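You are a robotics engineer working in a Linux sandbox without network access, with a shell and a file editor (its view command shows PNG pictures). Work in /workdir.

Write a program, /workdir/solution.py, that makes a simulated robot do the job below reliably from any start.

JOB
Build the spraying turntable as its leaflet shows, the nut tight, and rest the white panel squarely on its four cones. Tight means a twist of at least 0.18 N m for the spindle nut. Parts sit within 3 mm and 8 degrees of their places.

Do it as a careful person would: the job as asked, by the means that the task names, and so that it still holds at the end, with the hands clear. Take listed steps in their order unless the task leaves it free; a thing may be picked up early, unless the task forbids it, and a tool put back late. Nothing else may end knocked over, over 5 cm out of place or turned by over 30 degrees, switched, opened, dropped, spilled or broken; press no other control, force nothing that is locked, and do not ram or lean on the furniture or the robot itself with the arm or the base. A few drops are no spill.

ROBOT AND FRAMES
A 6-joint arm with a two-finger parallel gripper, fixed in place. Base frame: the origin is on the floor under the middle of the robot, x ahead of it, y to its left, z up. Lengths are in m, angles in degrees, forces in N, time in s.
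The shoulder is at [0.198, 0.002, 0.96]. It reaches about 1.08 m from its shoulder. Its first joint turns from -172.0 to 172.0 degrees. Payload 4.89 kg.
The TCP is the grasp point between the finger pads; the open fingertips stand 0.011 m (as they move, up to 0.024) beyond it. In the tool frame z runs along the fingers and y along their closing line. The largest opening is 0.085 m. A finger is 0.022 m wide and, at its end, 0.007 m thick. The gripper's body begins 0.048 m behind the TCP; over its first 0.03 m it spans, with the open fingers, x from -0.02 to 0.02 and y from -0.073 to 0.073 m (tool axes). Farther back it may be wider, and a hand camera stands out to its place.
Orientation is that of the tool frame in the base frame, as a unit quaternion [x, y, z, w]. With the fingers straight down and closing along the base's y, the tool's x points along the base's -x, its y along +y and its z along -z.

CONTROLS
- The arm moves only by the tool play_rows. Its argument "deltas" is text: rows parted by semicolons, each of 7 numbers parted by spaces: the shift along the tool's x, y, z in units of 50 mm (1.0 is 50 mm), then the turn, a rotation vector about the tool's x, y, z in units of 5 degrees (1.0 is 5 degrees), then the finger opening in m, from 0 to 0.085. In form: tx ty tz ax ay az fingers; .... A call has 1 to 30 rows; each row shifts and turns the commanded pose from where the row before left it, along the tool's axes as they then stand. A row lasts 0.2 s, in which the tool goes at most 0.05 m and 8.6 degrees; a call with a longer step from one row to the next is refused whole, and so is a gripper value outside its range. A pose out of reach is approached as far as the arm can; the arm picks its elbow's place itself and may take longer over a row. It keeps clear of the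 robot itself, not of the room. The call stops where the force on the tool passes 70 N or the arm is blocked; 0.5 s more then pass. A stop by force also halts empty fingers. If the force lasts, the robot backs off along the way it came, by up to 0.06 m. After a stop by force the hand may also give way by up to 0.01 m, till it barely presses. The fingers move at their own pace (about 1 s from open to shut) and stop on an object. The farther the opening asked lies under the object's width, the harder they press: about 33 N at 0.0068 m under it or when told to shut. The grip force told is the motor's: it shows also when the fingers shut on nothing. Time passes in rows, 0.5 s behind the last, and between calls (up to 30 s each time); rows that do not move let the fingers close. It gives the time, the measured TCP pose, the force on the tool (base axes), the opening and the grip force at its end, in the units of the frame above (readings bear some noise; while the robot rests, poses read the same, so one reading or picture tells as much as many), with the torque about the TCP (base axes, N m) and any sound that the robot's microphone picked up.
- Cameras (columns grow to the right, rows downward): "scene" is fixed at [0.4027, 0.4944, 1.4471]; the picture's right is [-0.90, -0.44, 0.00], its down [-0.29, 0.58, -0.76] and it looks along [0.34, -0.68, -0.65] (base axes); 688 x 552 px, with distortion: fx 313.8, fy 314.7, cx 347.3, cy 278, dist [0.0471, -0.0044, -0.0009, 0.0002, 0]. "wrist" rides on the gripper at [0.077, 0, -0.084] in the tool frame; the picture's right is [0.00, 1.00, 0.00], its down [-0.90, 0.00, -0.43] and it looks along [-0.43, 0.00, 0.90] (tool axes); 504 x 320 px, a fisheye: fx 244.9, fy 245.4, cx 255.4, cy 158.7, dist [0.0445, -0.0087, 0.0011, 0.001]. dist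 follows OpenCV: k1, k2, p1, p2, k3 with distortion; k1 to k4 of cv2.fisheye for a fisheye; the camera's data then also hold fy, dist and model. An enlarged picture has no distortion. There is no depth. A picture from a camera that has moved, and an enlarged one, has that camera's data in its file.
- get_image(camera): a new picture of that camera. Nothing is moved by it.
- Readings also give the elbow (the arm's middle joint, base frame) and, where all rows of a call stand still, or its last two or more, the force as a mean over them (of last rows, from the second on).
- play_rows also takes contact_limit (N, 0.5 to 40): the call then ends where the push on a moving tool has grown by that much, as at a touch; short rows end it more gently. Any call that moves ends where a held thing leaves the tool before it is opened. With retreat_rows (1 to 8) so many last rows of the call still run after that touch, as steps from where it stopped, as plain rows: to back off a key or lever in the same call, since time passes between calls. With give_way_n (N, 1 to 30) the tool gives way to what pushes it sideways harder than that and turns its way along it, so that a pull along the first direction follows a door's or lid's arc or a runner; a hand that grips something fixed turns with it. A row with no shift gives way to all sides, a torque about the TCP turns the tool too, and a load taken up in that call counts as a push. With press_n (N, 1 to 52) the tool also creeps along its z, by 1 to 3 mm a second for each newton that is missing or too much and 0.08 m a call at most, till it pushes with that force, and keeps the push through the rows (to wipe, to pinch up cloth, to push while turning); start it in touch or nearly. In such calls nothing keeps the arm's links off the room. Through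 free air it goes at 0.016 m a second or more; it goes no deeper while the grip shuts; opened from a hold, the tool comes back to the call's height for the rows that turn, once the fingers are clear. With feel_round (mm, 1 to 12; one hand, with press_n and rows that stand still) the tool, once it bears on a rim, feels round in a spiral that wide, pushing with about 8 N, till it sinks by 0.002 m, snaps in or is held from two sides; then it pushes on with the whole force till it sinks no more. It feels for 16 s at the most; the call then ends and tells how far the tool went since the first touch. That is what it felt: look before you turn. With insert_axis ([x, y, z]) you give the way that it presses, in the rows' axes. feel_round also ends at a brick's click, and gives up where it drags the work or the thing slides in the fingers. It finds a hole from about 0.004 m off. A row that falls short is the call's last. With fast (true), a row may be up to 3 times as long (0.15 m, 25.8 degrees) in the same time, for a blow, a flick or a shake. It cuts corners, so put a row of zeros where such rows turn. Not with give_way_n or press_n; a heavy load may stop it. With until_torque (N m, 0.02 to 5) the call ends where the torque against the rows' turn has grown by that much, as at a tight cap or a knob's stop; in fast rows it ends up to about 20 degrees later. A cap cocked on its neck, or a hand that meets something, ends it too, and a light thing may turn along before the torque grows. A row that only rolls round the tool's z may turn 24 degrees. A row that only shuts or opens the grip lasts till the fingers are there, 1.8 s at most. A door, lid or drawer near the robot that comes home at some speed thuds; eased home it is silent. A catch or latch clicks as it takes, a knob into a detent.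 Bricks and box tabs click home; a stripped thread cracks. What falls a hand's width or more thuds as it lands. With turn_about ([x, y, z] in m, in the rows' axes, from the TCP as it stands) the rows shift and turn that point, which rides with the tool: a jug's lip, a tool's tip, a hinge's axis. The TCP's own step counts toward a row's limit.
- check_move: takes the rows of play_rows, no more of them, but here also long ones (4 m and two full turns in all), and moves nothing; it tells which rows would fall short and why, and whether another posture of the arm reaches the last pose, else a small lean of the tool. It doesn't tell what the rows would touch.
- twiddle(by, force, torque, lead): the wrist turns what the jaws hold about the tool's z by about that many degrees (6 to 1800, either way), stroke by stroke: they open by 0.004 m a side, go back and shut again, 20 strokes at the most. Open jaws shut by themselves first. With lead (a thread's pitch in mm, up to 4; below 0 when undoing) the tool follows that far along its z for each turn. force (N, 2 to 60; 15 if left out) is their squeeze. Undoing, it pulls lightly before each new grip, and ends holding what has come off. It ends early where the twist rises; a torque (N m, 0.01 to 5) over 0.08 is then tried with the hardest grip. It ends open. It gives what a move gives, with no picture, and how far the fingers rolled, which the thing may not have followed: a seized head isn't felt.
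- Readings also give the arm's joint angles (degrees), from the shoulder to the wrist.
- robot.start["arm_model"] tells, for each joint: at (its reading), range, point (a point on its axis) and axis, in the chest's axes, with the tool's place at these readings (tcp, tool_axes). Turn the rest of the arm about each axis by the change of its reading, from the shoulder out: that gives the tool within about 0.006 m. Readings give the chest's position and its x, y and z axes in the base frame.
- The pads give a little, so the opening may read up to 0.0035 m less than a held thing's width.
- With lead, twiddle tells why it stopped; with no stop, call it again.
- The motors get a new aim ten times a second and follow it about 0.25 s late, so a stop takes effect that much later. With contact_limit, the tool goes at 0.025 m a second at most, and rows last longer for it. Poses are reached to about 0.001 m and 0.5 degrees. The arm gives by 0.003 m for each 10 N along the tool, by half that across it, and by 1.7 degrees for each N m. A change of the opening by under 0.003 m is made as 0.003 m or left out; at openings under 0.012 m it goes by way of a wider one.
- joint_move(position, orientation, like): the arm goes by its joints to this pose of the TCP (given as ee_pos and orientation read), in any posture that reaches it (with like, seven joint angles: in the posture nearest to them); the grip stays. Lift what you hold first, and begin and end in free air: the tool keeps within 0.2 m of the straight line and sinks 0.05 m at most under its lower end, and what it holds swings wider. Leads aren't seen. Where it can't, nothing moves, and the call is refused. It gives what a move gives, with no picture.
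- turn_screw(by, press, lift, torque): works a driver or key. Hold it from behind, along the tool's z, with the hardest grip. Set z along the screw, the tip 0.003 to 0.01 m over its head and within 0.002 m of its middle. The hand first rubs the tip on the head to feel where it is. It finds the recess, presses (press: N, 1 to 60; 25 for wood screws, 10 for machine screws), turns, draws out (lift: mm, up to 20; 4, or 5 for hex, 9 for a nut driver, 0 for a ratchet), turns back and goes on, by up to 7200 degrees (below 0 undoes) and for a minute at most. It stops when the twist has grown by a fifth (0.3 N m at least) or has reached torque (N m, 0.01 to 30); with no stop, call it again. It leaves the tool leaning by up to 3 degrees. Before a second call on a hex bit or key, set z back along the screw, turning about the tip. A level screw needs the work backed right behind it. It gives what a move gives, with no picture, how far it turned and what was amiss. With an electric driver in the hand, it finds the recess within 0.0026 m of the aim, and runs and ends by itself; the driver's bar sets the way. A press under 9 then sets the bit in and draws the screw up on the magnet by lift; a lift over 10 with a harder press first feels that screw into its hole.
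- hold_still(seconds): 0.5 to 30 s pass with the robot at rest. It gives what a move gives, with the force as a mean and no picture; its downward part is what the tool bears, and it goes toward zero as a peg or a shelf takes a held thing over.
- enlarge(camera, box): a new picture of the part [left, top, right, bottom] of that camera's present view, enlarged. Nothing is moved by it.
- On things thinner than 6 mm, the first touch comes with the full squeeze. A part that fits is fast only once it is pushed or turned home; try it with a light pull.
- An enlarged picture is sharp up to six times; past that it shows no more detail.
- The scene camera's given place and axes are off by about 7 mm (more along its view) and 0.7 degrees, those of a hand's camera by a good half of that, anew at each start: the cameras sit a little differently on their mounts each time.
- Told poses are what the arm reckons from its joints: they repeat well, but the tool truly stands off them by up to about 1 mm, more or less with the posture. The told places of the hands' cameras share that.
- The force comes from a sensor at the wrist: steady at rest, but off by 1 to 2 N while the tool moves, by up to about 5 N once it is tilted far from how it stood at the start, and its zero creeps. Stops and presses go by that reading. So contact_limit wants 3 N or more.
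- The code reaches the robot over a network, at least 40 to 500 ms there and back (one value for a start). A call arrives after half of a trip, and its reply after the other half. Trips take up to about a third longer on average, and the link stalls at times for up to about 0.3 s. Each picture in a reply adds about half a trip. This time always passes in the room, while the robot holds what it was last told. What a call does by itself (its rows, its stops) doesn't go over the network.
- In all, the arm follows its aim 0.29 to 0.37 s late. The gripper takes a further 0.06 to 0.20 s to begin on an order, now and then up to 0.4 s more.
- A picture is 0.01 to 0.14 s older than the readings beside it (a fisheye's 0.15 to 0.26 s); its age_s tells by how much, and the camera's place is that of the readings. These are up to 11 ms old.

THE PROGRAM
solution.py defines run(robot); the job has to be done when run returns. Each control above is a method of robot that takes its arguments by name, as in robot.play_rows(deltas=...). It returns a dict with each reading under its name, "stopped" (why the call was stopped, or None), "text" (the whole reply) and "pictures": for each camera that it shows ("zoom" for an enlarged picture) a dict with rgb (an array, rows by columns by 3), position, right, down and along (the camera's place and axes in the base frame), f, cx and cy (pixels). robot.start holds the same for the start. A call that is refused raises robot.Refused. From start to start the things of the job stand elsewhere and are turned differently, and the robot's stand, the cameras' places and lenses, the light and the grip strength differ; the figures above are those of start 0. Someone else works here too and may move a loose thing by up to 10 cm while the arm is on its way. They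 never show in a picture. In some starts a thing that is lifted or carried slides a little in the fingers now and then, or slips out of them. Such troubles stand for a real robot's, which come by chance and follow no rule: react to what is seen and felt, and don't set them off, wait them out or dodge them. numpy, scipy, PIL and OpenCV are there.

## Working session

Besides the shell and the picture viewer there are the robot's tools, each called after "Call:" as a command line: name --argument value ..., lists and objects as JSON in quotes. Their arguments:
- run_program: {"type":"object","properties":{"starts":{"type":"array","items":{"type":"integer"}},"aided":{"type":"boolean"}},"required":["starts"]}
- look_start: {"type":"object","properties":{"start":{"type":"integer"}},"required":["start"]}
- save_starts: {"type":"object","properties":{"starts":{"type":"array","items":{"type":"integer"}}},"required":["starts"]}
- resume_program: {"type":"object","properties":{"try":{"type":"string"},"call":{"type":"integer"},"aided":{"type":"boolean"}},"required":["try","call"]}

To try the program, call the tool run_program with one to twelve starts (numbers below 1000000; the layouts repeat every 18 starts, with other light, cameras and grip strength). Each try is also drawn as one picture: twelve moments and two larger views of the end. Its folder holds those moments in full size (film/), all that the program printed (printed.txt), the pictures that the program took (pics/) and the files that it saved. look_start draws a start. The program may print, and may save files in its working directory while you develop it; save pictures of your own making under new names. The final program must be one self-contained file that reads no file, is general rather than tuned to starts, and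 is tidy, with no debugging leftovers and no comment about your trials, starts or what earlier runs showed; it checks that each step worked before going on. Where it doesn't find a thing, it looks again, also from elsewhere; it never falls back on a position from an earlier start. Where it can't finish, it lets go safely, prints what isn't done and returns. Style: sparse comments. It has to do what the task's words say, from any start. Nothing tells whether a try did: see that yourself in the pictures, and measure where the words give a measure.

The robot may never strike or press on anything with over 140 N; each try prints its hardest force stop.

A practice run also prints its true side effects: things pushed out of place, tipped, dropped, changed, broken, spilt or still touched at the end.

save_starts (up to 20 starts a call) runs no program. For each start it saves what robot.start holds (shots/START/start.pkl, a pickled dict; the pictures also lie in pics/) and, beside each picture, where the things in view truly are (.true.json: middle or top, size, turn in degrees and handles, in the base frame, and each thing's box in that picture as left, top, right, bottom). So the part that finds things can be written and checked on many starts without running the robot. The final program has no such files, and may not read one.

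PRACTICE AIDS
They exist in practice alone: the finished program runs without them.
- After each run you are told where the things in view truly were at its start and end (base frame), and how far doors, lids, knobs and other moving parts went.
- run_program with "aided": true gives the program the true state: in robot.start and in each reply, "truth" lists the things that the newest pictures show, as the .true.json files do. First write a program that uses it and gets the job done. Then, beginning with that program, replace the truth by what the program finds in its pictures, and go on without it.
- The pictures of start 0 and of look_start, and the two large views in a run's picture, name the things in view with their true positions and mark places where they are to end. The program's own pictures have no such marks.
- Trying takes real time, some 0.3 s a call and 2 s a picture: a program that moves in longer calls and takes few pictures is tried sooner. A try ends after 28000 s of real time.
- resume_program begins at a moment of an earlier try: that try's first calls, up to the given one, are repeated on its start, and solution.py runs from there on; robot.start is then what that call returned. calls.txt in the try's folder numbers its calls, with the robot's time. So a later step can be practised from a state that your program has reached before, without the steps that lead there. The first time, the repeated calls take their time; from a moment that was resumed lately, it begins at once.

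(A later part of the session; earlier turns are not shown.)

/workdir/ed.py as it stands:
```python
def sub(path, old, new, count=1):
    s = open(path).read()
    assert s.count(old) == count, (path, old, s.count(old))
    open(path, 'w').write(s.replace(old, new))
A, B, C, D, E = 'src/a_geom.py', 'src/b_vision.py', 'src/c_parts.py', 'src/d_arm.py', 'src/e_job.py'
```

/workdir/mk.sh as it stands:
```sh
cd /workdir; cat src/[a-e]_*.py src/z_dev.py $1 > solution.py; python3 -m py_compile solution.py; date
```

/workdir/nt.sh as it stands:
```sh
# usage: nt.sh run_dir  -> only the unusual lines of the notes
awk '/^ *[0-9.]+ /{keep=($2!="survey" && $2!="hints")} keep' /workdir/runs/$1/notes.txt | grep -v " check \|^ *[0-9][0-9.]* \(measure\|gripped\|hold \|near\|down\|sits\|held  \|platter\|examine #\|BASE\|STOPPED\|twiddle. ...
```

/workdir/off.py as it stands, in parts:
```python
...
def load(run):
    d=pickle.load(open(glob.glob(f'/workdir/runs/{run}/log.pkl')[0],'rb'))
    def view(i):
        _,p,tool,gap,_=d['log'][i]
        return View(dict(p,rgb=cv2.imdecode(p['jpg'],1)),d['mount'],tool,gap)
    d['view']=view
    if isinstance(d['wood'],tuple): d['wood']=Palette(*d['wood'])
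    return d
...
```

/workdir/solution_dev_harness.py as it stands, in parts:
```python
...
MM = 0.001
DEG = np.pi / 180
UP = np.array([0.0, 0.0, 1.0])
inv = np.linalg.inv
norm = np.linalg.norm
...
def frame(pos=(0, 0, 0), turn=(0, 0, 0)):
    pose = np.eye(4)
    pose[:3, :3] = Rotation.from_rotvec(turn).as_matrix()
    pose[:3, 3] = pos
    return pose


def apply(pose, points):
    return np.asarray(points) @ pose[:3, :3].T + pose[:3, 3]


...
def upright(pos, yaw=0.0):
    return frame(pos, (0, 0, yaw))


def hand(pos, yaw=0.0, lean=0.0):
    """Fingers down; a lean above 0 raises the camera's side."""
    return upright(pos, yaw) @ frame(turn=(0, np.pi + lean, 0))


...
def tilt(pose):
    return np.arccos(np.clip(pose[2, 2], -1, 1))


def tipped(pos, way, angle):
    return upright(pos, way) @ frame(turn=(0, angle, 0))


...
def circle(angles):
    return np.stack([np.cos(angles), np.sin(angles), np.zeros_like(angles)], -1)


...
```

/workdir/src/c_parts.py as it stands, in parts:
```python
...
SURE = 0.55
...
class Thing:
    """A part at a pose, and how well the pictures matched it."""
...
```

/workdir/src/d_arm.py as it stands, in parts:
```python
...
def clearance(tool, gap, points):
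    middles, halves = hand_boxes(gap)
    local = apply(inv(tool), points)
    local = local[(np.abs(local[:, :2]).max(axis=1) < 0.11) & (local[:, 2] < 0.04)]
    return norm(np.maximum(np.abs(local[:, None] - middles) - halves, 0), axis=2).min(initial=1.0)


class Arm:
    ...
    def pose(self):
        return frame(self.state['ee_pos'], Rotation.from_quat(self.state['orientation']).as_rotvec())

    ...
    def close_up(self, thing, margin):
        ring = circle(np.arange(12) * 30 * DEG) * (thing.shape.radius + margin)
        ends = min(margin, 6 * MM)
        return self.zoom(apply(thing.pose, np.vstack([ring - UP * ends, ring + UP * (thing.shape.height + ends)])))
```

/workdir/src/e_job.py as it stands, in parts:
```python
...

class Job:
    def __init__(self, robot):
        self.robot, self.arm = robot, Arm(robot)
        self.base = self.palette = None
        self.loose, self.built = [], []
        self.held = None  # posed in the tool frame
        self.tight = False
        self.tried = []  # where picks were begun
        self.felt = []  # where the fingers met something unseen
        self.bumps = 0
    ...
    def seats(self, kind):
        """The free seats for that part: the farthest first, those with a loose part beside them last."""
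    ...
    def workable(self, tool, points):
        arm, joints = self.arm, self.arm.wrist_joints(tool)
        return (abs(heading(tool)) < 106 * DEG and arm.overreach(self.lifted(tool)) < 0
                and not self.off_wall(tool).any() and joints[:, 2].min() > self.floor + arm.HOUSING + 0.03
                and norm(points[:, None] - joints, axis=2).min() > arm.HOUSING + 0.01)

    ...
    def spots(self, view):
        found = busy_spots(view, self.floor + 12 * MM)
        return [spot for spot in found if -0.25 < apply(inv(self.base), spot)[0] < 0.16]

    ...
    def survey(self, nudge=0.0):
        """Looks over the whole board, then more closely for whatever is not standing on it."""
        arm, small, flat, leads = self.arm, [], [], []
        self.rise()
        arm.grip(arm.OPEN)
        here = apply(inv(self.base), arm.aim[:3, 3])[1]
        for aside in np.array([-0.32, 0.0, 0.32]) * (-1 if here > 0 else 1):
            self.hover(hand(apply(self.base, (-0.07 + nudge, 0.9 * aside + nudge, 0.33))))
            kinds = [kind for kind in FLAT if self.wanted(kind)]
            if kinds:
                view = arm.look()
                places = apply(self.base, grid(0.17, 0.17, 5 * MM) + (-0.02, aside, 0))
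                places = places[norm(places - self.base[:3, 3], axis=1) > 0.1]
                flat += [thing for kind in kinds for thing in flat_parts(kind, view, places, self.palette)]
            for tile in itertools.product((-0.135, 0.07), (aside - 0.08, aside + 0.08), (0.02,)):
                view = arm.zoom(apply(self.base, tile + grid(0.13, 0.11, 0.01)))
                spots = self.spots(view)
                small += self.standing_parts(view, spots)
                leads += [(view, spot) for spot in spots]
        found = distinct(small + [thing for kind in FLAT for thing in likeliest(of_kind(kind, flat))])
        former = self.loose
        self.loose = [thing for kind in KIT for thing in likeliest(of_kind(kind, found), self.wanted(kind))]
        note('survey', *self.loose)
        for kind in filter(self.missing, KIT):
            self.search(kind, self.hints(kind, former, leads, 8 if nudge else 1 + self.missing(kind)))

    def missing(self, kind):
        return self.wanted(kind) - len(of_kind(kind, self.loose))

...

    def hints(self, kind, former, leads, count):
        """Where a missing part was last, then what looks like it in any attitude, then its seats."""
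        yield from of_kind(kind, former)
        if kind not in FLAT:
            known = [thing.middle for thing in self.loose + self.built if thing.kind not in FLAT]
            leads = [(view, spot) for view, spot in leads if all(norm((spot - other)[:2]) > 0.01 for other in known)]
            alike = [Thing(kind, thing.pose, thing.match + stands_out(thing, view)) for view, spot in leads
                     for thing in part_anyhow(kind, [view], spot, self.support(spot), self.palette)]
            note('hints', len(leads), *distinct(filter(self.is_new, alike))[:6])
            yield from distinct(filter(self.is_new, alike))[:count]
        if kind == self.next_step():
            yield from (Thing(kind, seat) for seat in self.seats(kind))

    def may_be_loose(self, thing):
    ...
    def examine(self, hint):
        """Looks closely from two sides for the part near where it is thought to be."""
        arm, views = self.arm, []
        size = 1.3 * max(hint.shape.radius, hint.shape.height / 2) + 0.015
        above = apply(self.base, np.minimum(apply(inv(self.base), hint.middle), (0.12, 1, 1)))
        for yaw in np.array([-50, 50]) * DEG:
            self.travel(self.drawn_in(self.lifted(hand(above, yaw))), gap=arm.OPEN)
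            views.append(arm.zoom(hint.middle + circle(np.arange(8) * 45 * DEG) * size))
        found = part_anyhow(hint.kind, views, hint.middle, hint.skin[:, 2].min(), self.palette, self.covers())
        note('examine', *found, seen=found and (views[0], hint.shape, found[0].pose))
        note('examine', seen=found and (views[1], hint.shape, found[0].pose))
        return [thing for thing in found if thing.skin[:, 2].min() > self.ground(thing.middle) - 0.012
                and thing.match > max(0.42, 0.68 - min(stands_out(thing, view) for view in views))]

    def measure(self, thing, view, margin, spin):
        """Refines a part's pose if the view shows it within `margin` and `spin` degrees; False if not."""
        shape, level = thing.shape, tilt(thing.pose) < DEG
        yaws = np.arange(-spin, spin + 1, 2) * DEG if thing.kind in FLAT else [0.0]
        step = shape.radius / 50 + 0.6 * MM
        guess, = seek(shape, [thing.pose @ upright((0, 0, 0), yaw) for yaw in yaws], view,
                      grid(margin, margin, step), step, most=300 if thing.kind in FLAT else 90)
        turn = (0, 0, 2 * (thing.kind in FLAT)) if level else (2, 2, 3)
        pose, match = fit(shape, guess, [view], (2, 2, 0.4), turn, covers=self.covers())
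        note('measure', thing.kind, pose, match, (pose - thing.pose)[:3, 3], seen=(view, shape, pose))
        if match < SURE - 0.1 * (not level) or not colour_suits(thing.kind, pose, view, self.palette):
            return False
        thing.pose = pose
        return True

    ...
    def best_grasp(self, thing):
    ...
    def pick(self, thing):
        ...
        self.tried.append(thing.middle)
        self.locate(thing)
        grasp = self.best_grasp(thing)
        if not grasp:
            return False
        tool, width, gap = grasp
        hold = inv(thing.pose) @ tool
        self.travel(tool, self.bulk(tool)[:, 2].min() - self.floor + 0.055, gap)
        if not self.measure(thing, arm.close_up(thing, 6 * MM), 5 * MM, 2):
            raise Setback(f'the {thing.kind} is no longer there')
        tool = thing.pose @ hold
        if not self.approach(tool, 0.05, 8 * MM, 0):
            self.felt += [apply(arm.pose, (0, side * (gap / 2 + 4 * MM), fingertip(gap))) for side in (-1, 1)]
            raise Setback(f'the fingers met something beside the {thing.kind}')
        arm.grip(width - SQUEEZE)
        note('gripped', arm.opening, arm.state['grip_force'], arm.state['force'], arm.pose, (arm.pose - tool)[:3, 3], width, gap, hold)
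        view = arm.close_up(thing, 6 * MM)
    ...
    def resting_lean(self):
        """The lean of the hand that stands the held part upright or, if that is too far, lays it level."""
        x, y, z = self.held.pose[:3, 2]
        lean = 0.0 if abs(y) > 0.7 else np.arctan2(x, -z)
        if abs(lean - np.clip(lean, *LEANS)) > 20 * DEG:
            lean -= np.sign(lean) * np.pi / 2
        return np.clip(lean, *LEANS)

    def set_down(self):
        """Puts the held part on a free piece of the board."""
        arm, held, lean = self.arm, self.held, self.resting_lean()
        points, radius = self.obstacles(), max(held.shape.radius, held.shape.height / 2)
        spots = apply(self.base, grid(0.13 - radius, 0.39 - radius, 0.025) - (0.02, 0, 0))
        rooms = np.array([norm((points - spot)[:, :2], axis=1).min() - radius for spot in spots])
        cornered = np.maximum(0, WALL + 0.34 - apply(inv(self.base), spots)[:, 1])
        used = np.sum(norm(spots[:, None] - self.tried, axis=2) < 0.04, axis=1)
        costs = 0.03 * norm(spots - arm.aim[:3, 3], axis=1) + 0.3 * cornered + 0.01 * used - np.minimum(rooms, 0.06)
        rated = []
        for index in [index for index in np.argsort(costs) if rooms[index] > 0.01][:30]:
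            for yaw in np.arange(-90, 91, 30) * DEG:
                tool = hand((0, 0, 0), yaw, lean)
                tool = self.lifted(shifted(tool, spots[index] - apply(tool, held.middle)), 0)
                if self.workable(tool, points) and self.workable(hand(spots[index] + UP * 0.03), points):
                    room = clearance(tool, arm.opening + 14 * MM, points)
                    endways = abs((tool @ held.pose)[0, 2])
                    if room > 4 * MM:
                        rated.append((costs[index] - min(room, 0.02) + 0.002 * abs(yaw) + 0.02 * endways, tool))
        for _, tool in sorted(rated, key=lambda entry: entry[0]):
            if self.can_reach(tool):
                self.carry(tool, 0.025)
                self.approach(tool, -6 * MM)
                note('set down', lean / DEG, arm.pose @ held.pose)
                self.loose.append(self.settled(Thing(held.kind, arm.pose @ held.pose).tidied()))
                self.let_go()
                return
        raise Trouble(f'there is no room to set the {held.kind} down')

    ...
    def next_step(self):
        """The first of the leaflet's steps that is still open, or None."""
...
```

View /tmp/a.png

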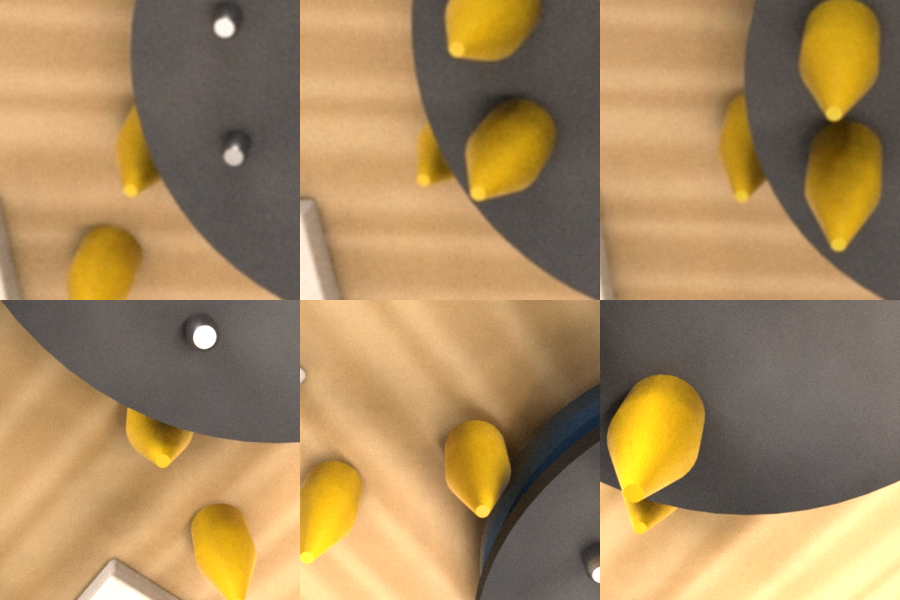

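```bash
cd /workdir && python3 - <<'E'
from ed import *
sub(E, '''        above = apply(self.base, np.minimum(apply(inv(self.base), hint.middle), (0.12, 1, 1)))
''', '''        spot = apply(inv(self.base), hint.middle) * (1, 1, 0)
        if 0.08 < norm(spot) < 0.14:  # the turntable's rim would hide it
            spot += 0.06 * spot / norm(spot)
        above = apply(self.base, np.minimum(spot, (0.12, 1, 1)))
''')
sub(E, '''self.hints(kind, former, leads, 8 if nudge else 1 + self.missing(kind)))''', '''self.hints(kind, former, leads, thorough=nudge != 0))''')
sub(E, '''    def hints(self, kind, former, leads, count):
        """Where a missing part was last, then what looks like it in any attitude, then its seats."""''',
'''    def hints(self, kind, former, leads, thorough):
        """Where a missing part was last, what looks like it in any attitude, its seats, and the turntable's foot."""''')
sub(E, '''[:count]
        if kind == self.next_step():
            yield from (Thing(kind, seat) for seat in self.seats(kind))
''', '''[:8 if thorough else 1 + self.missing(kind)]
        if kind == self.next_step():
            yield from (Thing(kind, seat) for seat in self.seats(kind))
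            if thorough:
                yield from (Thing(kind, self.base @ frame(0.105 * way)) for way in circle(np.arange(18) * 20 * DEG))
''')
sub(E, '''    def measure(self, thing, view, margin, spin):''', '''    def measure(self, thing, view, margin, spin, least=SURE):''')
sub(E, '''        if match < SURE - 0.1 * (not level) or not''', '''        if match < least or not''')
sub(E, '''arm.close_up(thing, 6 * MM), 5 * MM, 2):''', '''arm.close_up(thing, 6 * MM), 5 * MM, 2, SURE - 0.1 * (tilt(thing.pose) > DEG)):''')
sub(E, '''                if self.workable(tool, points) and self.workable(hand(spots[index] + UP * 0.03), points):
                    room = clearance(tool, arm.opening + 14 * MM, points)
                    endways = abs((tool @ held.pose)[0, 2])
                    if room > 4 * MM:
                        rated.append((costs[index] - min(room, 0.02) + 0.002 * abs(yaw) + 0.02 * endways, tool))
''', '''                both = tool, next_hold(Thing(held.kind, tool @ held.pose))
                now, later = (min(0.02, clearance(pose, arm.opening + 14 * MM, points)) for pose in both)
                if now > 4 * MM and all(self.workable(pose, points) for pose in both):
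                    rated.append((costs[index] - now - 2 * later + 0.002 * abs(yaw), tool))
''')
sub(E, '''class Job:
''', '''def next_hold(thing):
    """Roughly the hand's pose for taking a part up again, leaning if the part has to be stood up."""
    above = thing.middle + UP * 0.015
    if abs(thing.pose[2, 2]) > 0.7:
        return hand(above)
    way = np.arctan2(thing.pose[1, 2], thing.pose[0, 2])
    return hand(above, way + np.pi, -36 * DEG) if abs(way) > 75 * DEG else hand(above, way, 52 * DEG)


class Job:
''')
E
cat > t24.py <<'E'
import pickle,json,glob,time,sys
import numpy as np
for f in sorted(glob.glob('/workdir/src/[a-e]_*.py')): exec(open(f).read())
note=lambda *a,**k:None
class R:
    def check_move(s,deltas): return {'text':'every row is in reach'}
r=R(); r.start=pickle.load(open('shots/0/start.pkl','rb'))
job=Job(r); job.base=upright((0.662,-0.147,0.749))
job.arm.aim=hand([0.6,-0.2,0.95]); job.arm.state=dict(job.arm.state,**{'joint angles':[-30]})
for kind,t,z in (('caster',90,11),('bush',99,16.8),('cone',90,11),('collar',90,14),('nut',90,15)):
    out=[]
    for way in range(-180,180,30):
        th=Thing(kind,tipped((0.62,0.08,0.749+z*MM),way*DEG,t*DEG)); job.loose=[th]
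        g=job.best_grasp(th); n=next_hold(th)
        job.held=Thing(kind,inv(g.tool)@th.pose); lean=job.resting_lean(); up=tilt(hand((0,0,0),0,lean)@job.held.pose); job.held=None
        out.append('%d:%d/%d'%(way,tilt(inv(n)@g.tool)/DEG,up/DEG))
    print(kind,*out)
E
python3 t24.py
```

```text
caster -180:2/0 -150:2/0 -120:2/0 -90:2/0 -60:1/0 -30:1/0 0:52/89 30:1/0 60:1/0 90:2/0 120:1/0 150:2/0
bush -180:7/0 -150:7/0 -120:7/0 -90:7/0 -60:6/0 -30:53/89 0:53/89 30:53/89 60:6/0 90:7/0 120:7/0 150:7/0
cone -180:2/0 -150:2/0 -120:2/0 -90:2/0 -60:1/0 -30:1/0 0:52/89 30:1/0 60:1/0 90:2/0 120:1/0 150:2/0
collar -180:2/0 -150:2/0 -120:2/0 -90:2/0 -60:1/0 -30:1/0 0:1/0 30:1/0 60:1/0 90:2/0 120:1/0 150:2/0
nut -180:2/0 -150:2/0 -120:2/0 -90:2/0 -60:1/0 -30:1/0 0:52/89 30:1/0 60:1/0 90:2/0 120:1/0 150:2/0
```

```bash
cd /workdir && sh mk.sh && awk 'length>120 && !/note\(/{print FILENAME": "FNR": "length}' src/[a-e]_*.py
```

```text
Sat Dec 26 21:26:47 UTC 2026
src/d_arm.py: 79: 122
```

Call:
run_program --starts '[34,35,36,37,38,39,40,41,42,43,44,45]'

```text
start 34: the program ran to its end; ended at 886 s after 546 calls; force stops 0; side effects: none; picture: runs/020_start34/film.png
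truly, at the start (base frame, m): ball caster middle [0.589, -0.175, 0.761], turned -86.0 degrees; ball caster middle [0.52, -0.202, 0.751], turned 88.0 degrees; ball caster middle [0.559, -0.096, 0.761], turned 75.0 degrees; ball caster middle [0.564, -0.41, 0.761], turned -5.0 degrees; ball caster middle [0.708, -0.161, 0.761], turned 54.0 degrees; nylon bush middle [0.592, -0.019, 0.775], turned -65.0 degrees; platter middle [0.742, 0.203, 0.761], turned -90.0 degrees; retaining collar middle [0.612, 0.169, 0.753], turned -5.0 degrees; painting cone middle [0.715, -0.322, 0.774], turned -34.0 degrees; painting cone middle [0.591, -0.223, 0.774], turned 85.0 degrees; painting cone middle [0.549, -0.312, 0.774], turned 170.0 degrees; painting cone middle [0.642, -0.392, 0.774], turned 59.0 degrees; primed panel middle [0.807, -0.277, 0.756], turned -87.0 degrees; spindle nut middle [0.563, 0.078, 0.756], turned 162.0 degrees; turntable base middle [0.712, -0.047, 0.795], turned -90.0 degrees; turntable parts board middle [0.702, -0.047, 0.744], turned -90.0 degrees
truly, at the end (base frame, m): platter middle [0.712, -0.047, 0.802], turned -90.0 degrees; painting cone middle [0.732, -0.107, 0.824], turned -63.0 degrees; painting cone middle [0.692, 0.013, 0.824], turned 139.0 degrees; painting cone middle [0.692, -0.108, 0.824], turned 89.0 degrees; primed panel middle [0.713, -0.047, 0.856], turned 90.0 degrees; turntable base middle [0.712, -0.047, 0.795], turned -90.0 degrees; turntable parts board middle [0.702, -0.047, 0.744], turned -90.0 degrees; turntable leaflet middle [0.981, -0.045, 0.873], turned -91.0 degrees
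The turntable is built.
cpu 141 built 14

start 35: the program ran to its end; ended at 796 s after 563 calls; force stops 0; side effects: none; picture: runs/020_start35/film.png
truly, at the start (base frame, m): ball caster middle [0.44, -0.204, 0.761], turned -55.0 degrees; ball caster middle [0.69, -0.406, 0.761], turned 33.0 degrees; ball caster middle [0.438, -0.361, 0.761], turned 45.0 degrees; ball caster middle [0.473, -0.09, 0.761], turned 151.0 degrees; ball caster middle [0.597, -0.361, 0.761], turned -178.0 degrees; nylon bush middle [0.463, 0.001, 0.775], turned 25.0 degrees; platter middle [0.656, 0.176, 0.761], turned -95.0 degrees; retaining collar middle [0.479, 0.282, 0.753], turned -142.0 degrees; painting cone middle [0.439, -0.306, 0.774], turned 141.0 degrees; painting cone middle [0.484, -0.41, 0.774], turned -172.0 degrees; painting cone middle [0.556, -0.403, 0.774], turned -3.0 degrees; painting cone middle [0.558, -0.212, 0.774], turned -65.0 degrees; primed panel middle [0.706, -0.232, 0.756], turned -108.0 degrees; spindle nut middle [0.486, 0.132, 0.756], turned 138.0 degrees
truly, at the end (base frame, m): platter middle [0.612, -0.047, 0.802], turned -90.0 degrees; painting cone middle [0.632, -0.107, 0.824], turned 111.0 degrees; painting cone middle [0.592, -0.107, 0.824], turned -142.0 degrees; painting cone middle [0.593, 0.013, 0.824], turned -33.0 degrees; primed panel middle [0.612, -0.047, 0.856], turned -90.0 degrees; turntable base middle [0.612, -0.047, 0.795], turned -90.0 degrees; turntable parts board middle [0.602, -0.047, 0.744], turned -90.0 degrees; turntable leaflet middle [0.877, -0.047, 0.873], turned -90.0 degrees
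Looking again: the platter slipped out.
The turntable is built.
cpu 52 built 14

start 36: the program ran to its end; ended at 1085 s after 589 calls; force stops 0; side effects: none; picture: runs/020_start36/film.png
truly, at the start (base frame, m): ball caster middle [0.678, -0.603, 0.761], turned -155.0 degrees; ball caster middle [0.538, -0.557, 0.761], turned -156.0 degrees; ball caster middle [0.66, -0.433, 0.761], turned -142.0 degrees; ball caster middle [0.494, -0.147, 0.761], turned -152.0 degrees; ball caster middle [0.556, -0.462, 0.761], turned 147.0 degrees; nylon bush middle [0.489, -0.04, 0.775], turned 95.0 degrees; platter middle [0.67, 0.076, 0.761], turned 135.0 degrees; retaining collar middle [0.532, -0.251, 0.753], turned 107.0 degrees; painting cone middle [0.591, -0.381, 0.774], turned 128.0 degrees; painting cone middle [0.523, -0.353, 0.774], turned 54.0 degrees; painting cone middle [0.492, -0.455, 0.774], turned 2.0 degrees; painting cone middle [0.697, -0.372, 0.774], turned -48.0 degrees; primed panel middle [0.753, -0.531, 0.756], turned 101.0 degrees; spindle nut middle [0.549, -0.122, 0.756], turned 179.0 degrees; turntable base middle [0.662, -0.247, 0.795], turned -90.0 degrees; turntable parts board middle [0.652, -0.247, 0.744], turned -90.0 degrees
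truly, at the end (base frame, m): platter middle [0.662, -0.247, 0.802], turned 90.0 degrees; retaining collar middle [0.662, -0.246, 0.821], turned 107.0 degrees; painting cone middle [0.681, -0.187, 0.824], turned 148.0 degrees; painting cone middle [0.643, -0.307, 0.824], turned 85.0 degrees; painting cone middle [0.642, -0.187, 0.824], turned -27.0 degrees; painting cone middle [0.683, -0.306, 0.824], turned -17.0 degrees; primed panel middle [0.663, -0.247, 0.856], turned 91.0 degrees; turntable base middle [0.662, -0.247, 0.795], turned -90.0 degrees; turntable parts board middle [0.652, -0.247, 0.744], turned -90.0 degrees; turntable leaflet middle [0.929, -0.24, 0.873], turned -90.0 degrees
Looking again: the nut was missed.
The turntable is built.
cpu 112 built 14

start 37: the program ran to its end; ended at 784 s after 524 calls; force stops 0; side effects: none; picture: runs/020_start37/film.png
truly, at the start (base frame, m): ball caster middle [0.506, -0.084, 0.761], turned -117.0 degrees; ball caster middle [0.741, -0.388, 0.761], turned -2.0 degrees; ball caster middle [0.636, -0.28, 0.761], turned -90.0 degrees; ball caster middle [0.669, -0.031, 0.761], turned -33.0 degrees; ball caster middle [0.694, -0.296, 0.761], turned -64.0 degrees; nylon bush middle [0.537, -0.017, 0.775], turned -90.0 degrees; platter middle [0.608, 0.144, 0.761], turned 141.0 degrees; retaining collar middle [0.591, -0.276, 0.753], turned -176.0 degrees; painting cone middle [0.553, -0.478, 0.774], turned 145.0 degrees; painting cone middle [0.636, -0.365, 0.774], turned 29.0 degrees; painting cone middle [0.532, -0.183, 0.774], turned 142.0 degrees; painting cone middle [0.493, -0.373, 0.774], turned -88.0 degrees; primed panel middle [0.754, -0.5, 0.756], turned 111.0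 degrees; spindle nut middle [0.733, -0.028, 0.756], turned -111.0 degrees
truly, at the end (base frame, m): platter middle [0.662, -0.147, 0.802], turned 90.0 degrees; retaining collar middle [0.662, -0.148, 0.821], turned 153.0 degrees; painting cone middle [0.642, -0.207, 0.824], turned 175.0 degrees; painting cone middle [0.682, -0.207, 0.824], turned -1.0 degrees; painting cone middle [0.682, -0.087, 0.824], turned 172.0 degrees; painting cone middle [0.642, -0.088, 0.824], turned -118.0 degrees; primed panel middle [0.662, -0.147, 0.856], turned -90.0 degrees; turntable base middle [0.662, -0.147, 0.795], turned -90.0 degrees; turntable parts board middle [0.652, -0.147, 0.744], turned -90.0 degrees; turntable leaflet middle [0.937, -0.107, 0.873], turned -90.0 degrees
The turntable is built.
cpu 35 built 14

start 38: the program ran to its end; ended at 807 s after 517 calls; force stops 0; side effects: none; picture: runs/020_start38/film.png
truly, at the start (base frame, m): ball caster middle [0.491, -0.262, 0.761], turned 69.0 degrees; ball caster middle [0.609, -0.578, 0.761], turned -23.0 degrees; ball caster middle [0.457, -0.579, 0.761], turned -167.0 degrees; ball caster middle [0.583, -0.49, 0.761], turned 14.0 degrees; ball caster middle [0.561, -0.396, 0.761], turned 73.0 degrees; nylon bush middle [0.473, -0.338, 0.775], turned 150.0 degrees; platter middle [0.664, -0.017, 0.761], turned -95.0 degrees; retaining collar middle [0.483, -0.126, 0.753], turned 179.0 degrees; painting cone middle [0.497, -0.204, 0.774], turned -38.0 degrees; painting cone middle [0.498, -0.462, 0.774], turned 12.0 degrees; painting cone middle [0.55, -0.566, 0.774], turned 143.0 degrees; painting cone middle [0.438, -0.522, 0.774], turned -41.0 degrees; primed panel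 middle [0.707, -0.477, 0.756], turned -87.0 degrees; spindle nut middle [0.466, 0.107, 0.756], turned 119.0 degrees
truly, at the end (base frame, m): platter middle [0.612, -0.247, 0.802], turned -90.0 degrees; painting cone middle [0.632, -0.307, 0.824], turned -48.0 degrees; painting cone middle [0.591, -0.187, 0.824], turned 114.0 degrees; painting cone middle [0.592, -0.307, 0.824], turned -10.0 degrees; primed panel middle [0.612, -0.247, 0.856], turned -89.0 degrees; turntable base middle [0.612, -0.247, 0.795], turned -90.0 degrees; turntable parts board middle [0.602, -0.247, 0.744], turned -90.0 degrees; turntable leaflet middle [0.885, -0.334, 0.873], turned -91.0 degrees
The turntable is built.
cpu 35 built 14

start 39: the program ran to its end; ended at 990 s after 535 calls; force stops 0; side effects: none; picture: runs/020_start39/film.png
truly, at the start (base frame, m): ball caster middle [0.49, -0.017, 0.761], turned -87.0 degrees; ball caster middle [0.551, -0.18, 0.761], turned -2.0 degrees; ball caster middle [0.642, -0.29, 0.761], turned -162.0 degrees; ball caster middle [0.654, -0.235, 0.761], turned 135.0 degrees; ball caster middle [0.546, -0.048, 0.761], turned 164.0 degrees; nylon bush middle [0.583, -0.239, 0.775], turned 99.0 degrees; platter middle [0.701, 0.093, 0.761], turned 0.0 degrees; retaining collar middle [0.566, 0.13, 0.753], turned -143.0 degrees; painting cone middle [0.531, -0.401, 0.774], turned -132.0 degrees; painting cone middle [0.511, -0.163, 0.774], turned 126.0 degrees; painting cone middle [0.757, -0.314, 0.774], turned -8.0 degrees; painting cone middle [0.63, -0.358, 0.774], turned 61.0 degrees; primed panel middle [0.747, -0.437, 0.756], turned 91.0 degrees; spindle nut middle [0.477, 0.215, 0.75], turned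 -105.0 degrees; turntable base middle [0.662, -0.097, 0.795], turned -90.0 degrees; turntable parts board middle [0.652, -0.097, 0.744], turned -90.0 degrees
truly, at the end (base frame, m): platter middle [0.662, -0.097, 0.802], turned 90.0 degrees; retaining collar middle [0.662, -0.097, 0.821], turned -144.0 degrees; painting cone middle [0.643, -0.158, 0.824], turned -102.0 degrees; painting cone middle [0.682, -0.037, 0.824], turned 155.0 degrees; painting cone middle [0.642, -0.037, 0.824], turned 31.0 degrees; primed panel middle [0.662, -0.096, 0.856], turned 91.0 degrees; turntable base middle [0.662, -0.097, 0.795], turned -90.0 degrees; turntable parts board middle [0.652, -0.097, 0.744], turned -90.0 degrees; turntable leaflet middle [0.927, -0.097, 0.873], turned -90.0 degrees
The turntable is built.
cpu 125 built 14

start 40: the program ran to its end; ended at 880 s after 533 calls; force stops 0; side effects: none; picture: runs/020_start40/film.png
truly, at the start (base frame, m): ball caster middle [0.641, -0.365, 0.761], turned 123.0 degrees; ball caster middle [0.718, -0.335, 0.761], turned -59.0 degrees; ball caster middle [0.599, -0.234, 0.761], turned 58.0 degrees; ball caster middle [0.628, 0.018, 0.761], turned 45.0 degrees; ball caster middle [0.597, -0.191, 0.761], turned -113.0 degrees; nylon bush middle [0.54, 0.044, 0.775], turned 58.0 degrees; platter middle [0.696, 0.201, 0.761], turned -107.0 degrees; retaining collar middle [0.542, -0.027, 0.753], turned 175.0 degrees; painting cone middle [0.587, -0.084, 0.774], turned -10.0 degrees; painting cone middle [0.715, -0.453, 0.774], turned -3.0 degrees; painting cone middle [0.699, -0.214, 0.774], turned 63.0 degrees; painting cone middle [0.717, -0.262, 0.774], turned -52.0 degrees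; primed panel middle [0.807, -0.327, 0.756], turned -87.0 degrees; spindle nut middle [0.543, -0.104, 0.756], turned 97.0 degrees
truly, at the end (base frame, m): platter middle [0.712, -0.096, 0.802], turned -90.0 degrees; painting cone middle [0.691, -0.036, 0.824], turned -33.0 degrees; painting cone middle [0.732, -0.036, 0.824], turned 3.0 degrees; painting cone middle [0.692, -0.157, 0.824], turned -21.0 degrees; primed panel middle [0.712, -0.097, 0.856], turned -90.0 degrees; turntable base middle [0.712, -0.097, 0.795], turned -90.0 degrees; turntable parts board middle [0.702, -0.097, 0.744], turned -90.0 degrees; turntable leaflet middle [0.981, -0.071, 0.873], turned -90.0 degrees
The turntable is built.
cpu 42 built 14

start 41: the program ran to its end; ended at 994 s after 619 calls; force stops 0; side effects: none; picture: runs/020_start41/film.png
truly, at the start (base frame, m): ball caster middle [0.603, -0.052, 0.761], turned 140.0 degrees; ball caster middle [0.604, -0.37, 0.761], turned -17.0 degrees; ball caster middle [0.65, -0.019, 0.761], turned -55.0 degrees; ball caster middle [0.717, -0.345, 0.761], turned 31.0 degrees; ball caster middle [0.647, -0.115, 0.761], turned -31.0 degrees; nylon bush middle [0.615, 0.314, 0.775], turned 171.0 degrees; platter middle [0.792, 0.203, 0.761], turned -90.0 degrees; retaining collar middle [0.62, 0.183, 0.753], turned 68.0 degrees; painting cone middle [0.68, -0.251, 0.774], turned -82.0 degrees; painting cone middle [0.668, -0.168, 0.774], turned -98.0 degrees; painting cone middle [0.687, -0.298, 0.774], turned -177.0 degrees; painting cone middle [0.783, -0.349, 0.774], turned -80.0 degrees; primed panel middle [0.857, -0.277, 0.756], turned -87.0 degrees; spindle nut middle [0.668, 0.074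, 0.756], turned -122.0 degrees; turntable base middle [0.762, -0.047, 0.795], turned -90.0 degrees; turntable parts board middle [0.752, -0.047, 0.744], turned -90.0 degrees
truly, at the end (base frame, m): platter middle [0.762, -0.047, 0.802], turned -90.0 degrees; retaining collar middle [0.762, -0.047, 0.821], turned 70.0 degrees; painting cone middle [0.782, 0.013, 0.824], turned -1.0 degrees; painting cone middle [0.782, -0.107, 0.824], turned -139.0 degrees; painting cone middle [0.742, 0.014, 0.824], turned 153.0 degrees; painting cone middle [0.742, -0.107, 0.824], turned -49.0 degrees; primed panel middle [0.762, -0.047, 0.856], turned 90.0 degrees; turntable base middle [0.762, -0.047, 0.795], turned -90.0 degrees; turntable parts board middle [0.752, -0.047, 0.744], turned -90.0 degrees; turntable leaflet middle [1.027, -0.047, 0.873], turned -90.0 degrees
Looking again: the caster slipped out.
Looking again: the bush slipped out.
The turntable is built.
cpu 57 built 14

start 42: the program ran to its end; ended at 781 s after 545 calls; force stops 0; side effects: none; picture: runs/020_start42/film.png
truly, at the start (base frame, m): ball caster middle [0.567, -0.319, 0.761], turned -15.0 degrees; ball caster middle [0.744, -0.478, 0.761], turned -12.0 degrees; ball caster middle [0.679, -0.506, 0.761], turned 7.0 degrees; ball caster middle [0.585, -0.502, 0.761], turned 114.0 degrees; ball caster middle [0.634, -0.507, 0.761], turned -69.0 degrees; nylon bush middle [0.567, -0.048, 0.775], turned 61.0 degrees; platter middle [0.752, 0.013, 0.761], turned -170.0 degrees; retaining collar middle [0.553, -0.154, 0.753], turned -158.0 degrees; painting cone middle [0.794, -0.543, 0.774], turned -93.0 degrees; painting cone middle [0.658, -0.346, 0.774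], turned 60.0 degrees; painting cone middle [0.552, -0.557, 0.774], turned 68.0 degrees; painting cone middle [0.729, -0.419, 0.774], turned -172.0 degrees; primed panel middle [0.807, -0.427, 0.756], turned -87.0 degrees; spindle nut middle [0.567, 0.131, 0.756], turned -36.0 degrees
truly, at the end (base frame, m): platter middle [0.712, -0.197, 0.802], turned -90.0 degrees; retaining collar middle [0.712, -0.197, 0.821], turned -144.0 degrees; painting cone middle [0.693, -0.258, 0.824], turned -2.0 degrees; painting cone middle [0.731, -0.137, 0.824], turned 69.0 degrees; painting cone middle [0.692, -0.138, 0.824], turned 39.0 degrees; primed panel middle [0.712, -0.197, 0.856], turned -90.0 degrees; turntable base middle [0.712, -0.197, 0.795], turned -90.0 degrees; turntable parts board middle [0.702, -0.197, 0.744], turned -90.0 degrees; turntable leaflet middle [0.981, -0.225, 0.873], turned -91.0 degrees
The turntable is built.
cpu 37 built 14

start 43: the program ran to its end; ended at 874 s after 524 calls; force stops 0; side effects: none; picture: runs/020_start43/film.png
truly, at the start (base frame, m): ball caster middle [0.558, -0.35, 0.761], turned 41.0 degrees; ball caster middle [0.636, -0.268, 0.761], turned -137.0 degrees; ball caster middle [0.549, -0.455, 0.761], turned -148.0 degrees; ball caster middle [0.647, -0.507, 0.761], turned 153.0 degrees; ball caster middle [0.62, -0.436, 0.761], turned -157.0 degrees; nylon bush middle [0.705, -0.018, 0.775], turned -135.0 degrees; platter middle [0.773, 0.182, 0.761], turned -83.0 degrees; retaining collar middle [0.6, -0.127, 0.753], turned 177.0 degrees; painting cone middle [0.759, -0.494, 0.774], turned 124.0 degrees; painting cone middle [0.6, -0.505, 0.774], turned -70.0 degrees; painting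 cone middle [0.585, -0.241, 0.774], turned 42.0 degrees; painting cone middle [0.652, -0.345, 0.774], turned 98.0 degrees; primed panel middle [0.807, -0.377, 0.756], turned -87.0 degrees; spindle nut middle [0.55, 0.178, 0.756], turned 50.0 degrees; turntable base middle [0.712, -0.147, 0.795], turned -90.0 degrees; turntable parts board middle [0.702, -0.147, 0.744], turned -90.0 degrees
truly, at the end (base frame, m): platter middle [0.713, -0.147, 0.802], turned -91.0 degrees; painting cone middle [0.693, -0.087, 0.824], turned 93.0 degrees; painting cone middle [0.692, -0.207, 0.824], turned -41.0 degrees; painting cone middle [0.733, -0.087, 0.824], turned 71.0 degrees; primed panel middle [0.712, -0.147, 0.856], turned 89.0 degrees; turntable base middle [0.712, -0.147, 0.795], turned -90.0 degrees; turntable parts board middle [0.702, -0.147, 0.744], turned -90.0 degrees; turntable leaflet middle [0.985, -0.153, 0.873], turned -91.0 degrees
The turntable is built.
cpu 75 built 14

start 44: the program ran to its end; ended at 893 s after 562 calls; force stops 0; side effects: none; picture: runs/020_start44/film.png
truly, at the start (base frame, m): ball caster middle [0.578, -0.333, 0.761], turned 11.0 degrees; ball caster middle [0.742, -0.601, 0.761], turned -3.0 degrees; ball caster middle [0.629, -0.428, 0.761], turned 98.0 degrees; ball caster middle [0.639, -0.603, 0.761], turned 81.0 degrees; ball caster middle [0.808, -0.611, 0.761], turned -10.0 degrees; nylon bush middle [0.585, -0.168, 0.775], turned -26.0 degrees; platter middle [0.604, 0.097, 0.761], turned -171.0 degrees; retaining collar middle [0.778, -0.133, 0.753], turned -6.0 degrees; painting cone middle [0.587, -0.249, 0.774], turned -27.0 degrees; painting cone middle [0.68, -0.542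, 0.774], turned -54.0 degrees; painting cone middle [0.675, -0.415, 0.774], turned -15.0 degrees; painting cone middle [0.71, -0.366, 0.774], turned 30.0 degrees; primed panel middle [0.807, -0.477, 0.756], turned -87.0 degrees; spindle nut middle [0.619, -0.095, 0.756], turned 168.0 degrees
truly, at the end (base frame, m): platter middle [0.712, -0.247, 0.802], turned -89.0 degrees; painting cone middle [0.733, -0.307, 0.824], turned -57.0 degrees; painting cone middle [0.691, -0.187, 0.824], turned -83.0 degrees; painting cone middle [0.693, -0.307, 0.824], turned 16.0 degrees; primed panel middle [0.712, -0.247, 0.856], turned -90.0 degrees; turntable base middle [0.712, -0.247, 0.795], turned -90.0 degrees; turntable parts board middle [0.702, -0.247, 0.744], turned -90.0 degrees; turntable leaflet middle [0.982, -0.306, 0.873], turned -91.0 degrees
The turntable is built.
cpu 41 built 14

start 45: the program ran to its end; ended at 1708 s after 941 calls; force stops 0; side effects: none; picture: runs/020_start45/film.png
truly, at the start (base frame, m): ball caster middle [0.541, -0.027, 0.761], turned -67.0 degrees; ball caster middle [0.628, -0.341, 0.761], turned 72.0 degrees; ball caster middle [0.496, -0.464, 0.761], turned 8.0 degrees; ball caster middle [0.588, -0.4, 0.761], turned -147.0 degrees; ball caster middle [0.558, -0.331, 0.761], turned -96.0 degrees; nylon bush middle [0.444, -0.201, 0.775], turned -72.0 degrees; platter middle [0.651, 0.156, 0.761], turned -98.0 degrees; retaining collar middle [0.6, -0.003, 0.753], turned -138.0 degrees; painting cone middle [0.486, -0.113, 0.774], turned 168.0 degrees; painting cone middle [0.709, -0.334, 0.774], turned 90.0 degrees; painting cone middle [0.453, -0.251, 0.774], turned 73.0 degrees;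 painting cone middle [0.477, -0.366, 0.774], turned 28.0 degrees; primed panel middle [0.713, -0.443, 0.756], turned 111.0 degrees; spindle nut middle [0.43, 0.005, 0.751], turned 106.0 degrees
truly, at the end (base frame, m): platter middle [0.613, -0.147, 0.802], turned -93.0 degrees; painting cone middle [0.596, -0.086, 0.824], turned 135.0 degrees; painting cone middle [0.636, -0.088, 0.824], turned 100.0 degrees; painting cone middle [0.589, -0.206, 0.824], turned 55.0 degrees; primed panel middle [0.612, -0.147, 0.856], turned -93.0 degrees; turntable base middle [0.612, -0.147, 0.795], turned -90.0 degrees; turntable parts board middle [0.602, -0.147, 0.744], turned -90.0 degrees; turntable leaflet middle [0.883, -0.154, 0.873], turned -90.0 degrees
Looking again: the platter cannot be reached.
Looking again: the platter cannot be reached.
Looking again: the platter cannot be reached.
Looking again: the platter cannot be reached.
Looking again: the platter cannot be reached.
Looking again: the platter cannot be reached.
Looking again: the platter cannot be reached.
Looking again: the platter cannot be reached.
The turntable is built.
cpu 363 built 14
```

```bash
cd /workdir; awk '/^ *[0-9.]+ /{p=($1>380 && $1<620)} p' runs/020_start45/notes.txt | grep -v "examine $\|examine #\|near \|down (\|held  " | grep -v "^    \(cone\|nut\|collar\|panel\)" | cut -c1-170 | head -50; echo ...; grep -n "CROWDED\|gripped" -A1 runs/020_start45/notes.txt | grep -i "platter\|0.0364" | cut -c1-200
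```

```text
 382.4 SLID [-0.2 0.1 -0.4 | -0.2 0.1 -0.7] 0.7903 0.5919 0.034 #36 v59
 395.5 sits platter (0.20 -1.09 0.55) 4.985 0.7959 #37 v60
    platter [613.7 -149.1 798.6 | 129.9 124.1 -0.1] 0.93 
    platter [614.2 -149.2 799.7 | -5.0 -4.5 87.4] 0.28 #38 v61
    platter [613.8 -149.0 798.6 | 123.7 130.3 -0.2] 0.92 #40 v63
 429.4 CROWDED 
    platter [613.8 -149.0 798.6 | 123.7 130.3 -0.2] 0.93 
 429.4 check every row is in reach 
 443.9 measure cone [487.3 -114.1 748.6 | 0.0 0.0 0.0] 0.7917 (-0.44 -0.02 -0.06) #42 v65
 443.9 check every row is in reach 
 448.2 measure cone [487.3 -114.0 748.6 | 0.0 0.0 0.0] 0.8738 (-0.04 0.05 -0.05) #43 v66
 458.7 gripped 0.0215 37.3 [0.4, -0.3, 1.1] [486.9 -114.0 776.1 | -0.5 -179.5 -0.2] (-0.38 0.00 -0.45) 0.022 0.036 [0.0 0.0 28.0 | 0.0 180.0 0.0] 
 458.7 hold [-0.9 -0.4 27.5 | 0.5 179.7 0.2] (0.30 -0.36 0.07) 0.8278 #44 v67
 458.7 check every row is in reach 
 467.3 touch ["stopped in row 1: the force on the tool changed by as much as was asked; the commanded pose now lies on the row's line, as far along as the tool got"] [518
 467.3 set down 0.2966 [519.0 51.6 748.4 | -0.1 -0.2 0.6] 
    platter [613.8 -149.0 798.8 | 129.2 124.8 -0.2] 0.93 
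    platter [620.9 -152.5 794.1 | -15.5 -11.6 52.6] 0.22 #45 v68
 482.3 CROWDED 
    platter [613.8 -149.0 798.8 | 129.2 124.8 -0.2] 0.93 
 482.3 check every row is in reach 
 497.9 measure collar [601.7 -3.8 749.4 | 0.0 0.0 0.0] 0.8061 (-0.00 0.88 0.10) #47 v70
 497.9 check every row is in reach 
 501.9 measure collar [601.2 -3.8 749.5 | 0.0 0.0 0.0] 0.909 (-0.49 -0.05 0.06) #48 v71
 512.4 gripped 0.0271 36.4 [0.6, 0.2, 0.5] [600.5 -3.5 774.6 | -89.9 -155.7 0.2] (-0.69 0.31 0.03) 0.028 0.042 [0.0 0.0 25.1 | 90.0 155.9 -0.0] 
 512.4 hold [-0.1 0.8 25.2 | 89.9 155.7 -0.2] (-0.08 0.61 -0.04) 0.8462 #49 v72
 512.4 check every row is in reach 
 522.2 touch ["stopped in row 1: the force on the tool changed by as much as was asked; the commanded pose now lies on the row's line, as far along as the tool got"] [643
 522.2 set down 0.1486 [643.3 26.4 749.3 | 0.1 0.3 59.8] 
    platter [613.9 -149.1 798.5 | 112.3 140.4 0.0] 0.94 #50 v73
 537.2 CROWDED 
    platter [613.9 -149.1 798.5 | 112.3 140.4 0.0] 0.93 
 537.2 SETBACK the platter cannot be reached 
 566.2 survey 
    platter [613.6 -149.2 799.0 | 131.9 122.1 -0.1] 0.93 
    platter [620.5 -146.6 794.3 | -15.3 -18.4 121.2] 0.21 #52 v90
...
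86: 375.8 gripped 0.0347 36.1 [0.5, -1.0, 0.8] [652.6 155.8 783.2 | 10.6 -179.7 -0.0] (-0.16 0.36 0.54) 0.0364 0.0504 [0.0 0.0 33.3 | 109.6 142.8 -0.0] 
100-    platter [613.8 -149.0 798.6 | 123.7 130.3 -0.2] 0.93 
115-    platter [613.8 -149.0 798.8 | 129.2 124.8 -0.2] 0.93 
129-    platter [613.9 -149.1 798.5 | 112.3 140.4 0.0] 0.93 
149-    platter [613.7 -149.1 799.1 | 139.7 113.4 -0.0] 0.93 
170-    platter [613.7 -149.1 798.7 | 127.6 126.5 -0.1] 0.95 
191-    platter [613.8 -149.0 798.6 | 128.0 126.2 -0.1] 0.92 
213-    platter [613.8 -148.9 798.7 | 133.7 120.1 -0.1] 0.94 
234-    platter [613.8 -149.0 798.4 | 132.9 121.2 -0.0] 0.95 
255-    platter [613.7 -149.1 798.9 | 134.3 119.4 -0.0] 0.94 
275-    platter [613.8 -149.0 798.8 | 127.4 126.6 -0.2] 0.91 
```

```bash
cd /workdir && for r in 35 36 41 43 44; do echo == $r; sh nt.sh 020_start$r 125 | grep -v "examine $\|pressed {} (.* -\?[01]\.[0-9]*)" | head -14; done
```

```text
== 35
    caster [438.1 -361.1 747.5 | 0.0 0.0 0.0] 0.83 
    caster [456.7 -383.1 739.8 | -83.4 36.6 109.9] 0.28 #17 v40
 305.3 LOST [] [657.3 176.8 899.3 | 8.6 179.8 0.2] 
 305.3 SETBACK the platter slipped out 
 601.6 twiddle (-0.03 0.22 -5.98) ['fingers rolled: 242.0', 'strokes: 4', 'stopped: the twist at the wrist rose to the torque
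== 36
 473.3 SETBACK the nut was missed 
 818.9 twiddle (1.04 0.21 -6.83) ['fingers rolled: 201.0', 'strokes: 4', 'stopped: the twist at the wrist rose to the torque 
== 41
 176.9 LOST [] [604.1 -52.2 852.7 | -0.2 -179.9 0.2] 
 176.9 SETBACK the caster slipped out 
 357.1 LOST [] [681.0 158.8 911.2 | 0.0 179.7 0.5] 
 357.1 SETBACK the bush slipped out 
 473.6 pressed {} (0.06 -0.32 18.73) [0.4, -0.2, -0.1] 
 738.4 twiddle (-0.42 0.61 -4.50) ['fingers rolled: 203.0', 'strokes: 4', 'stopped: the twist at the wrist rose to the torque
 833.6 pressed {} (0.22 0.02 9.25) [0.8, 0.4, 4.2] 
== 43
    cone [759.6 -492.7 749.4 | 0.0 0.0 0.0] 0.81 #1 v24
 338.9 pressed {} (0.01 -0.07 39.91) [-0.3, 0.1, 0.0] 
 642.2 twiddle (-1.09 -0.11 -6.17) ['fingers rolled: 207.0', 'strokes: 4', 'stopped: the twist at the wrist rose to the torqu
 861.8 SLID [-2.1 -0.4 0.4 | -0.0 0.0 0.2] 0.9195 0.8724 0.0561 #77 v100
== 44
 180.9 touch  [592.0 -497.5 780.4 | -0.5 171.6 -0.3] 
 180.9 set down -8.216 [594.6 -496.9 748.4 | -0.1 -0.2 0.4] 
 293.1 touch  [586.3 -447.0 778.3 | 0.0 159.8 -0.3] 
 293.1 set down -20.13 [594.0 -446.5 747.8 | -0.1 -0.0 14.8] 
 663.2 twiddle (-1.07 -0.41 -5.58) ['fingers rolled: 181.0', 'strokes: 4', 'stopped: the twist at the wrist rose to the torqu
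```

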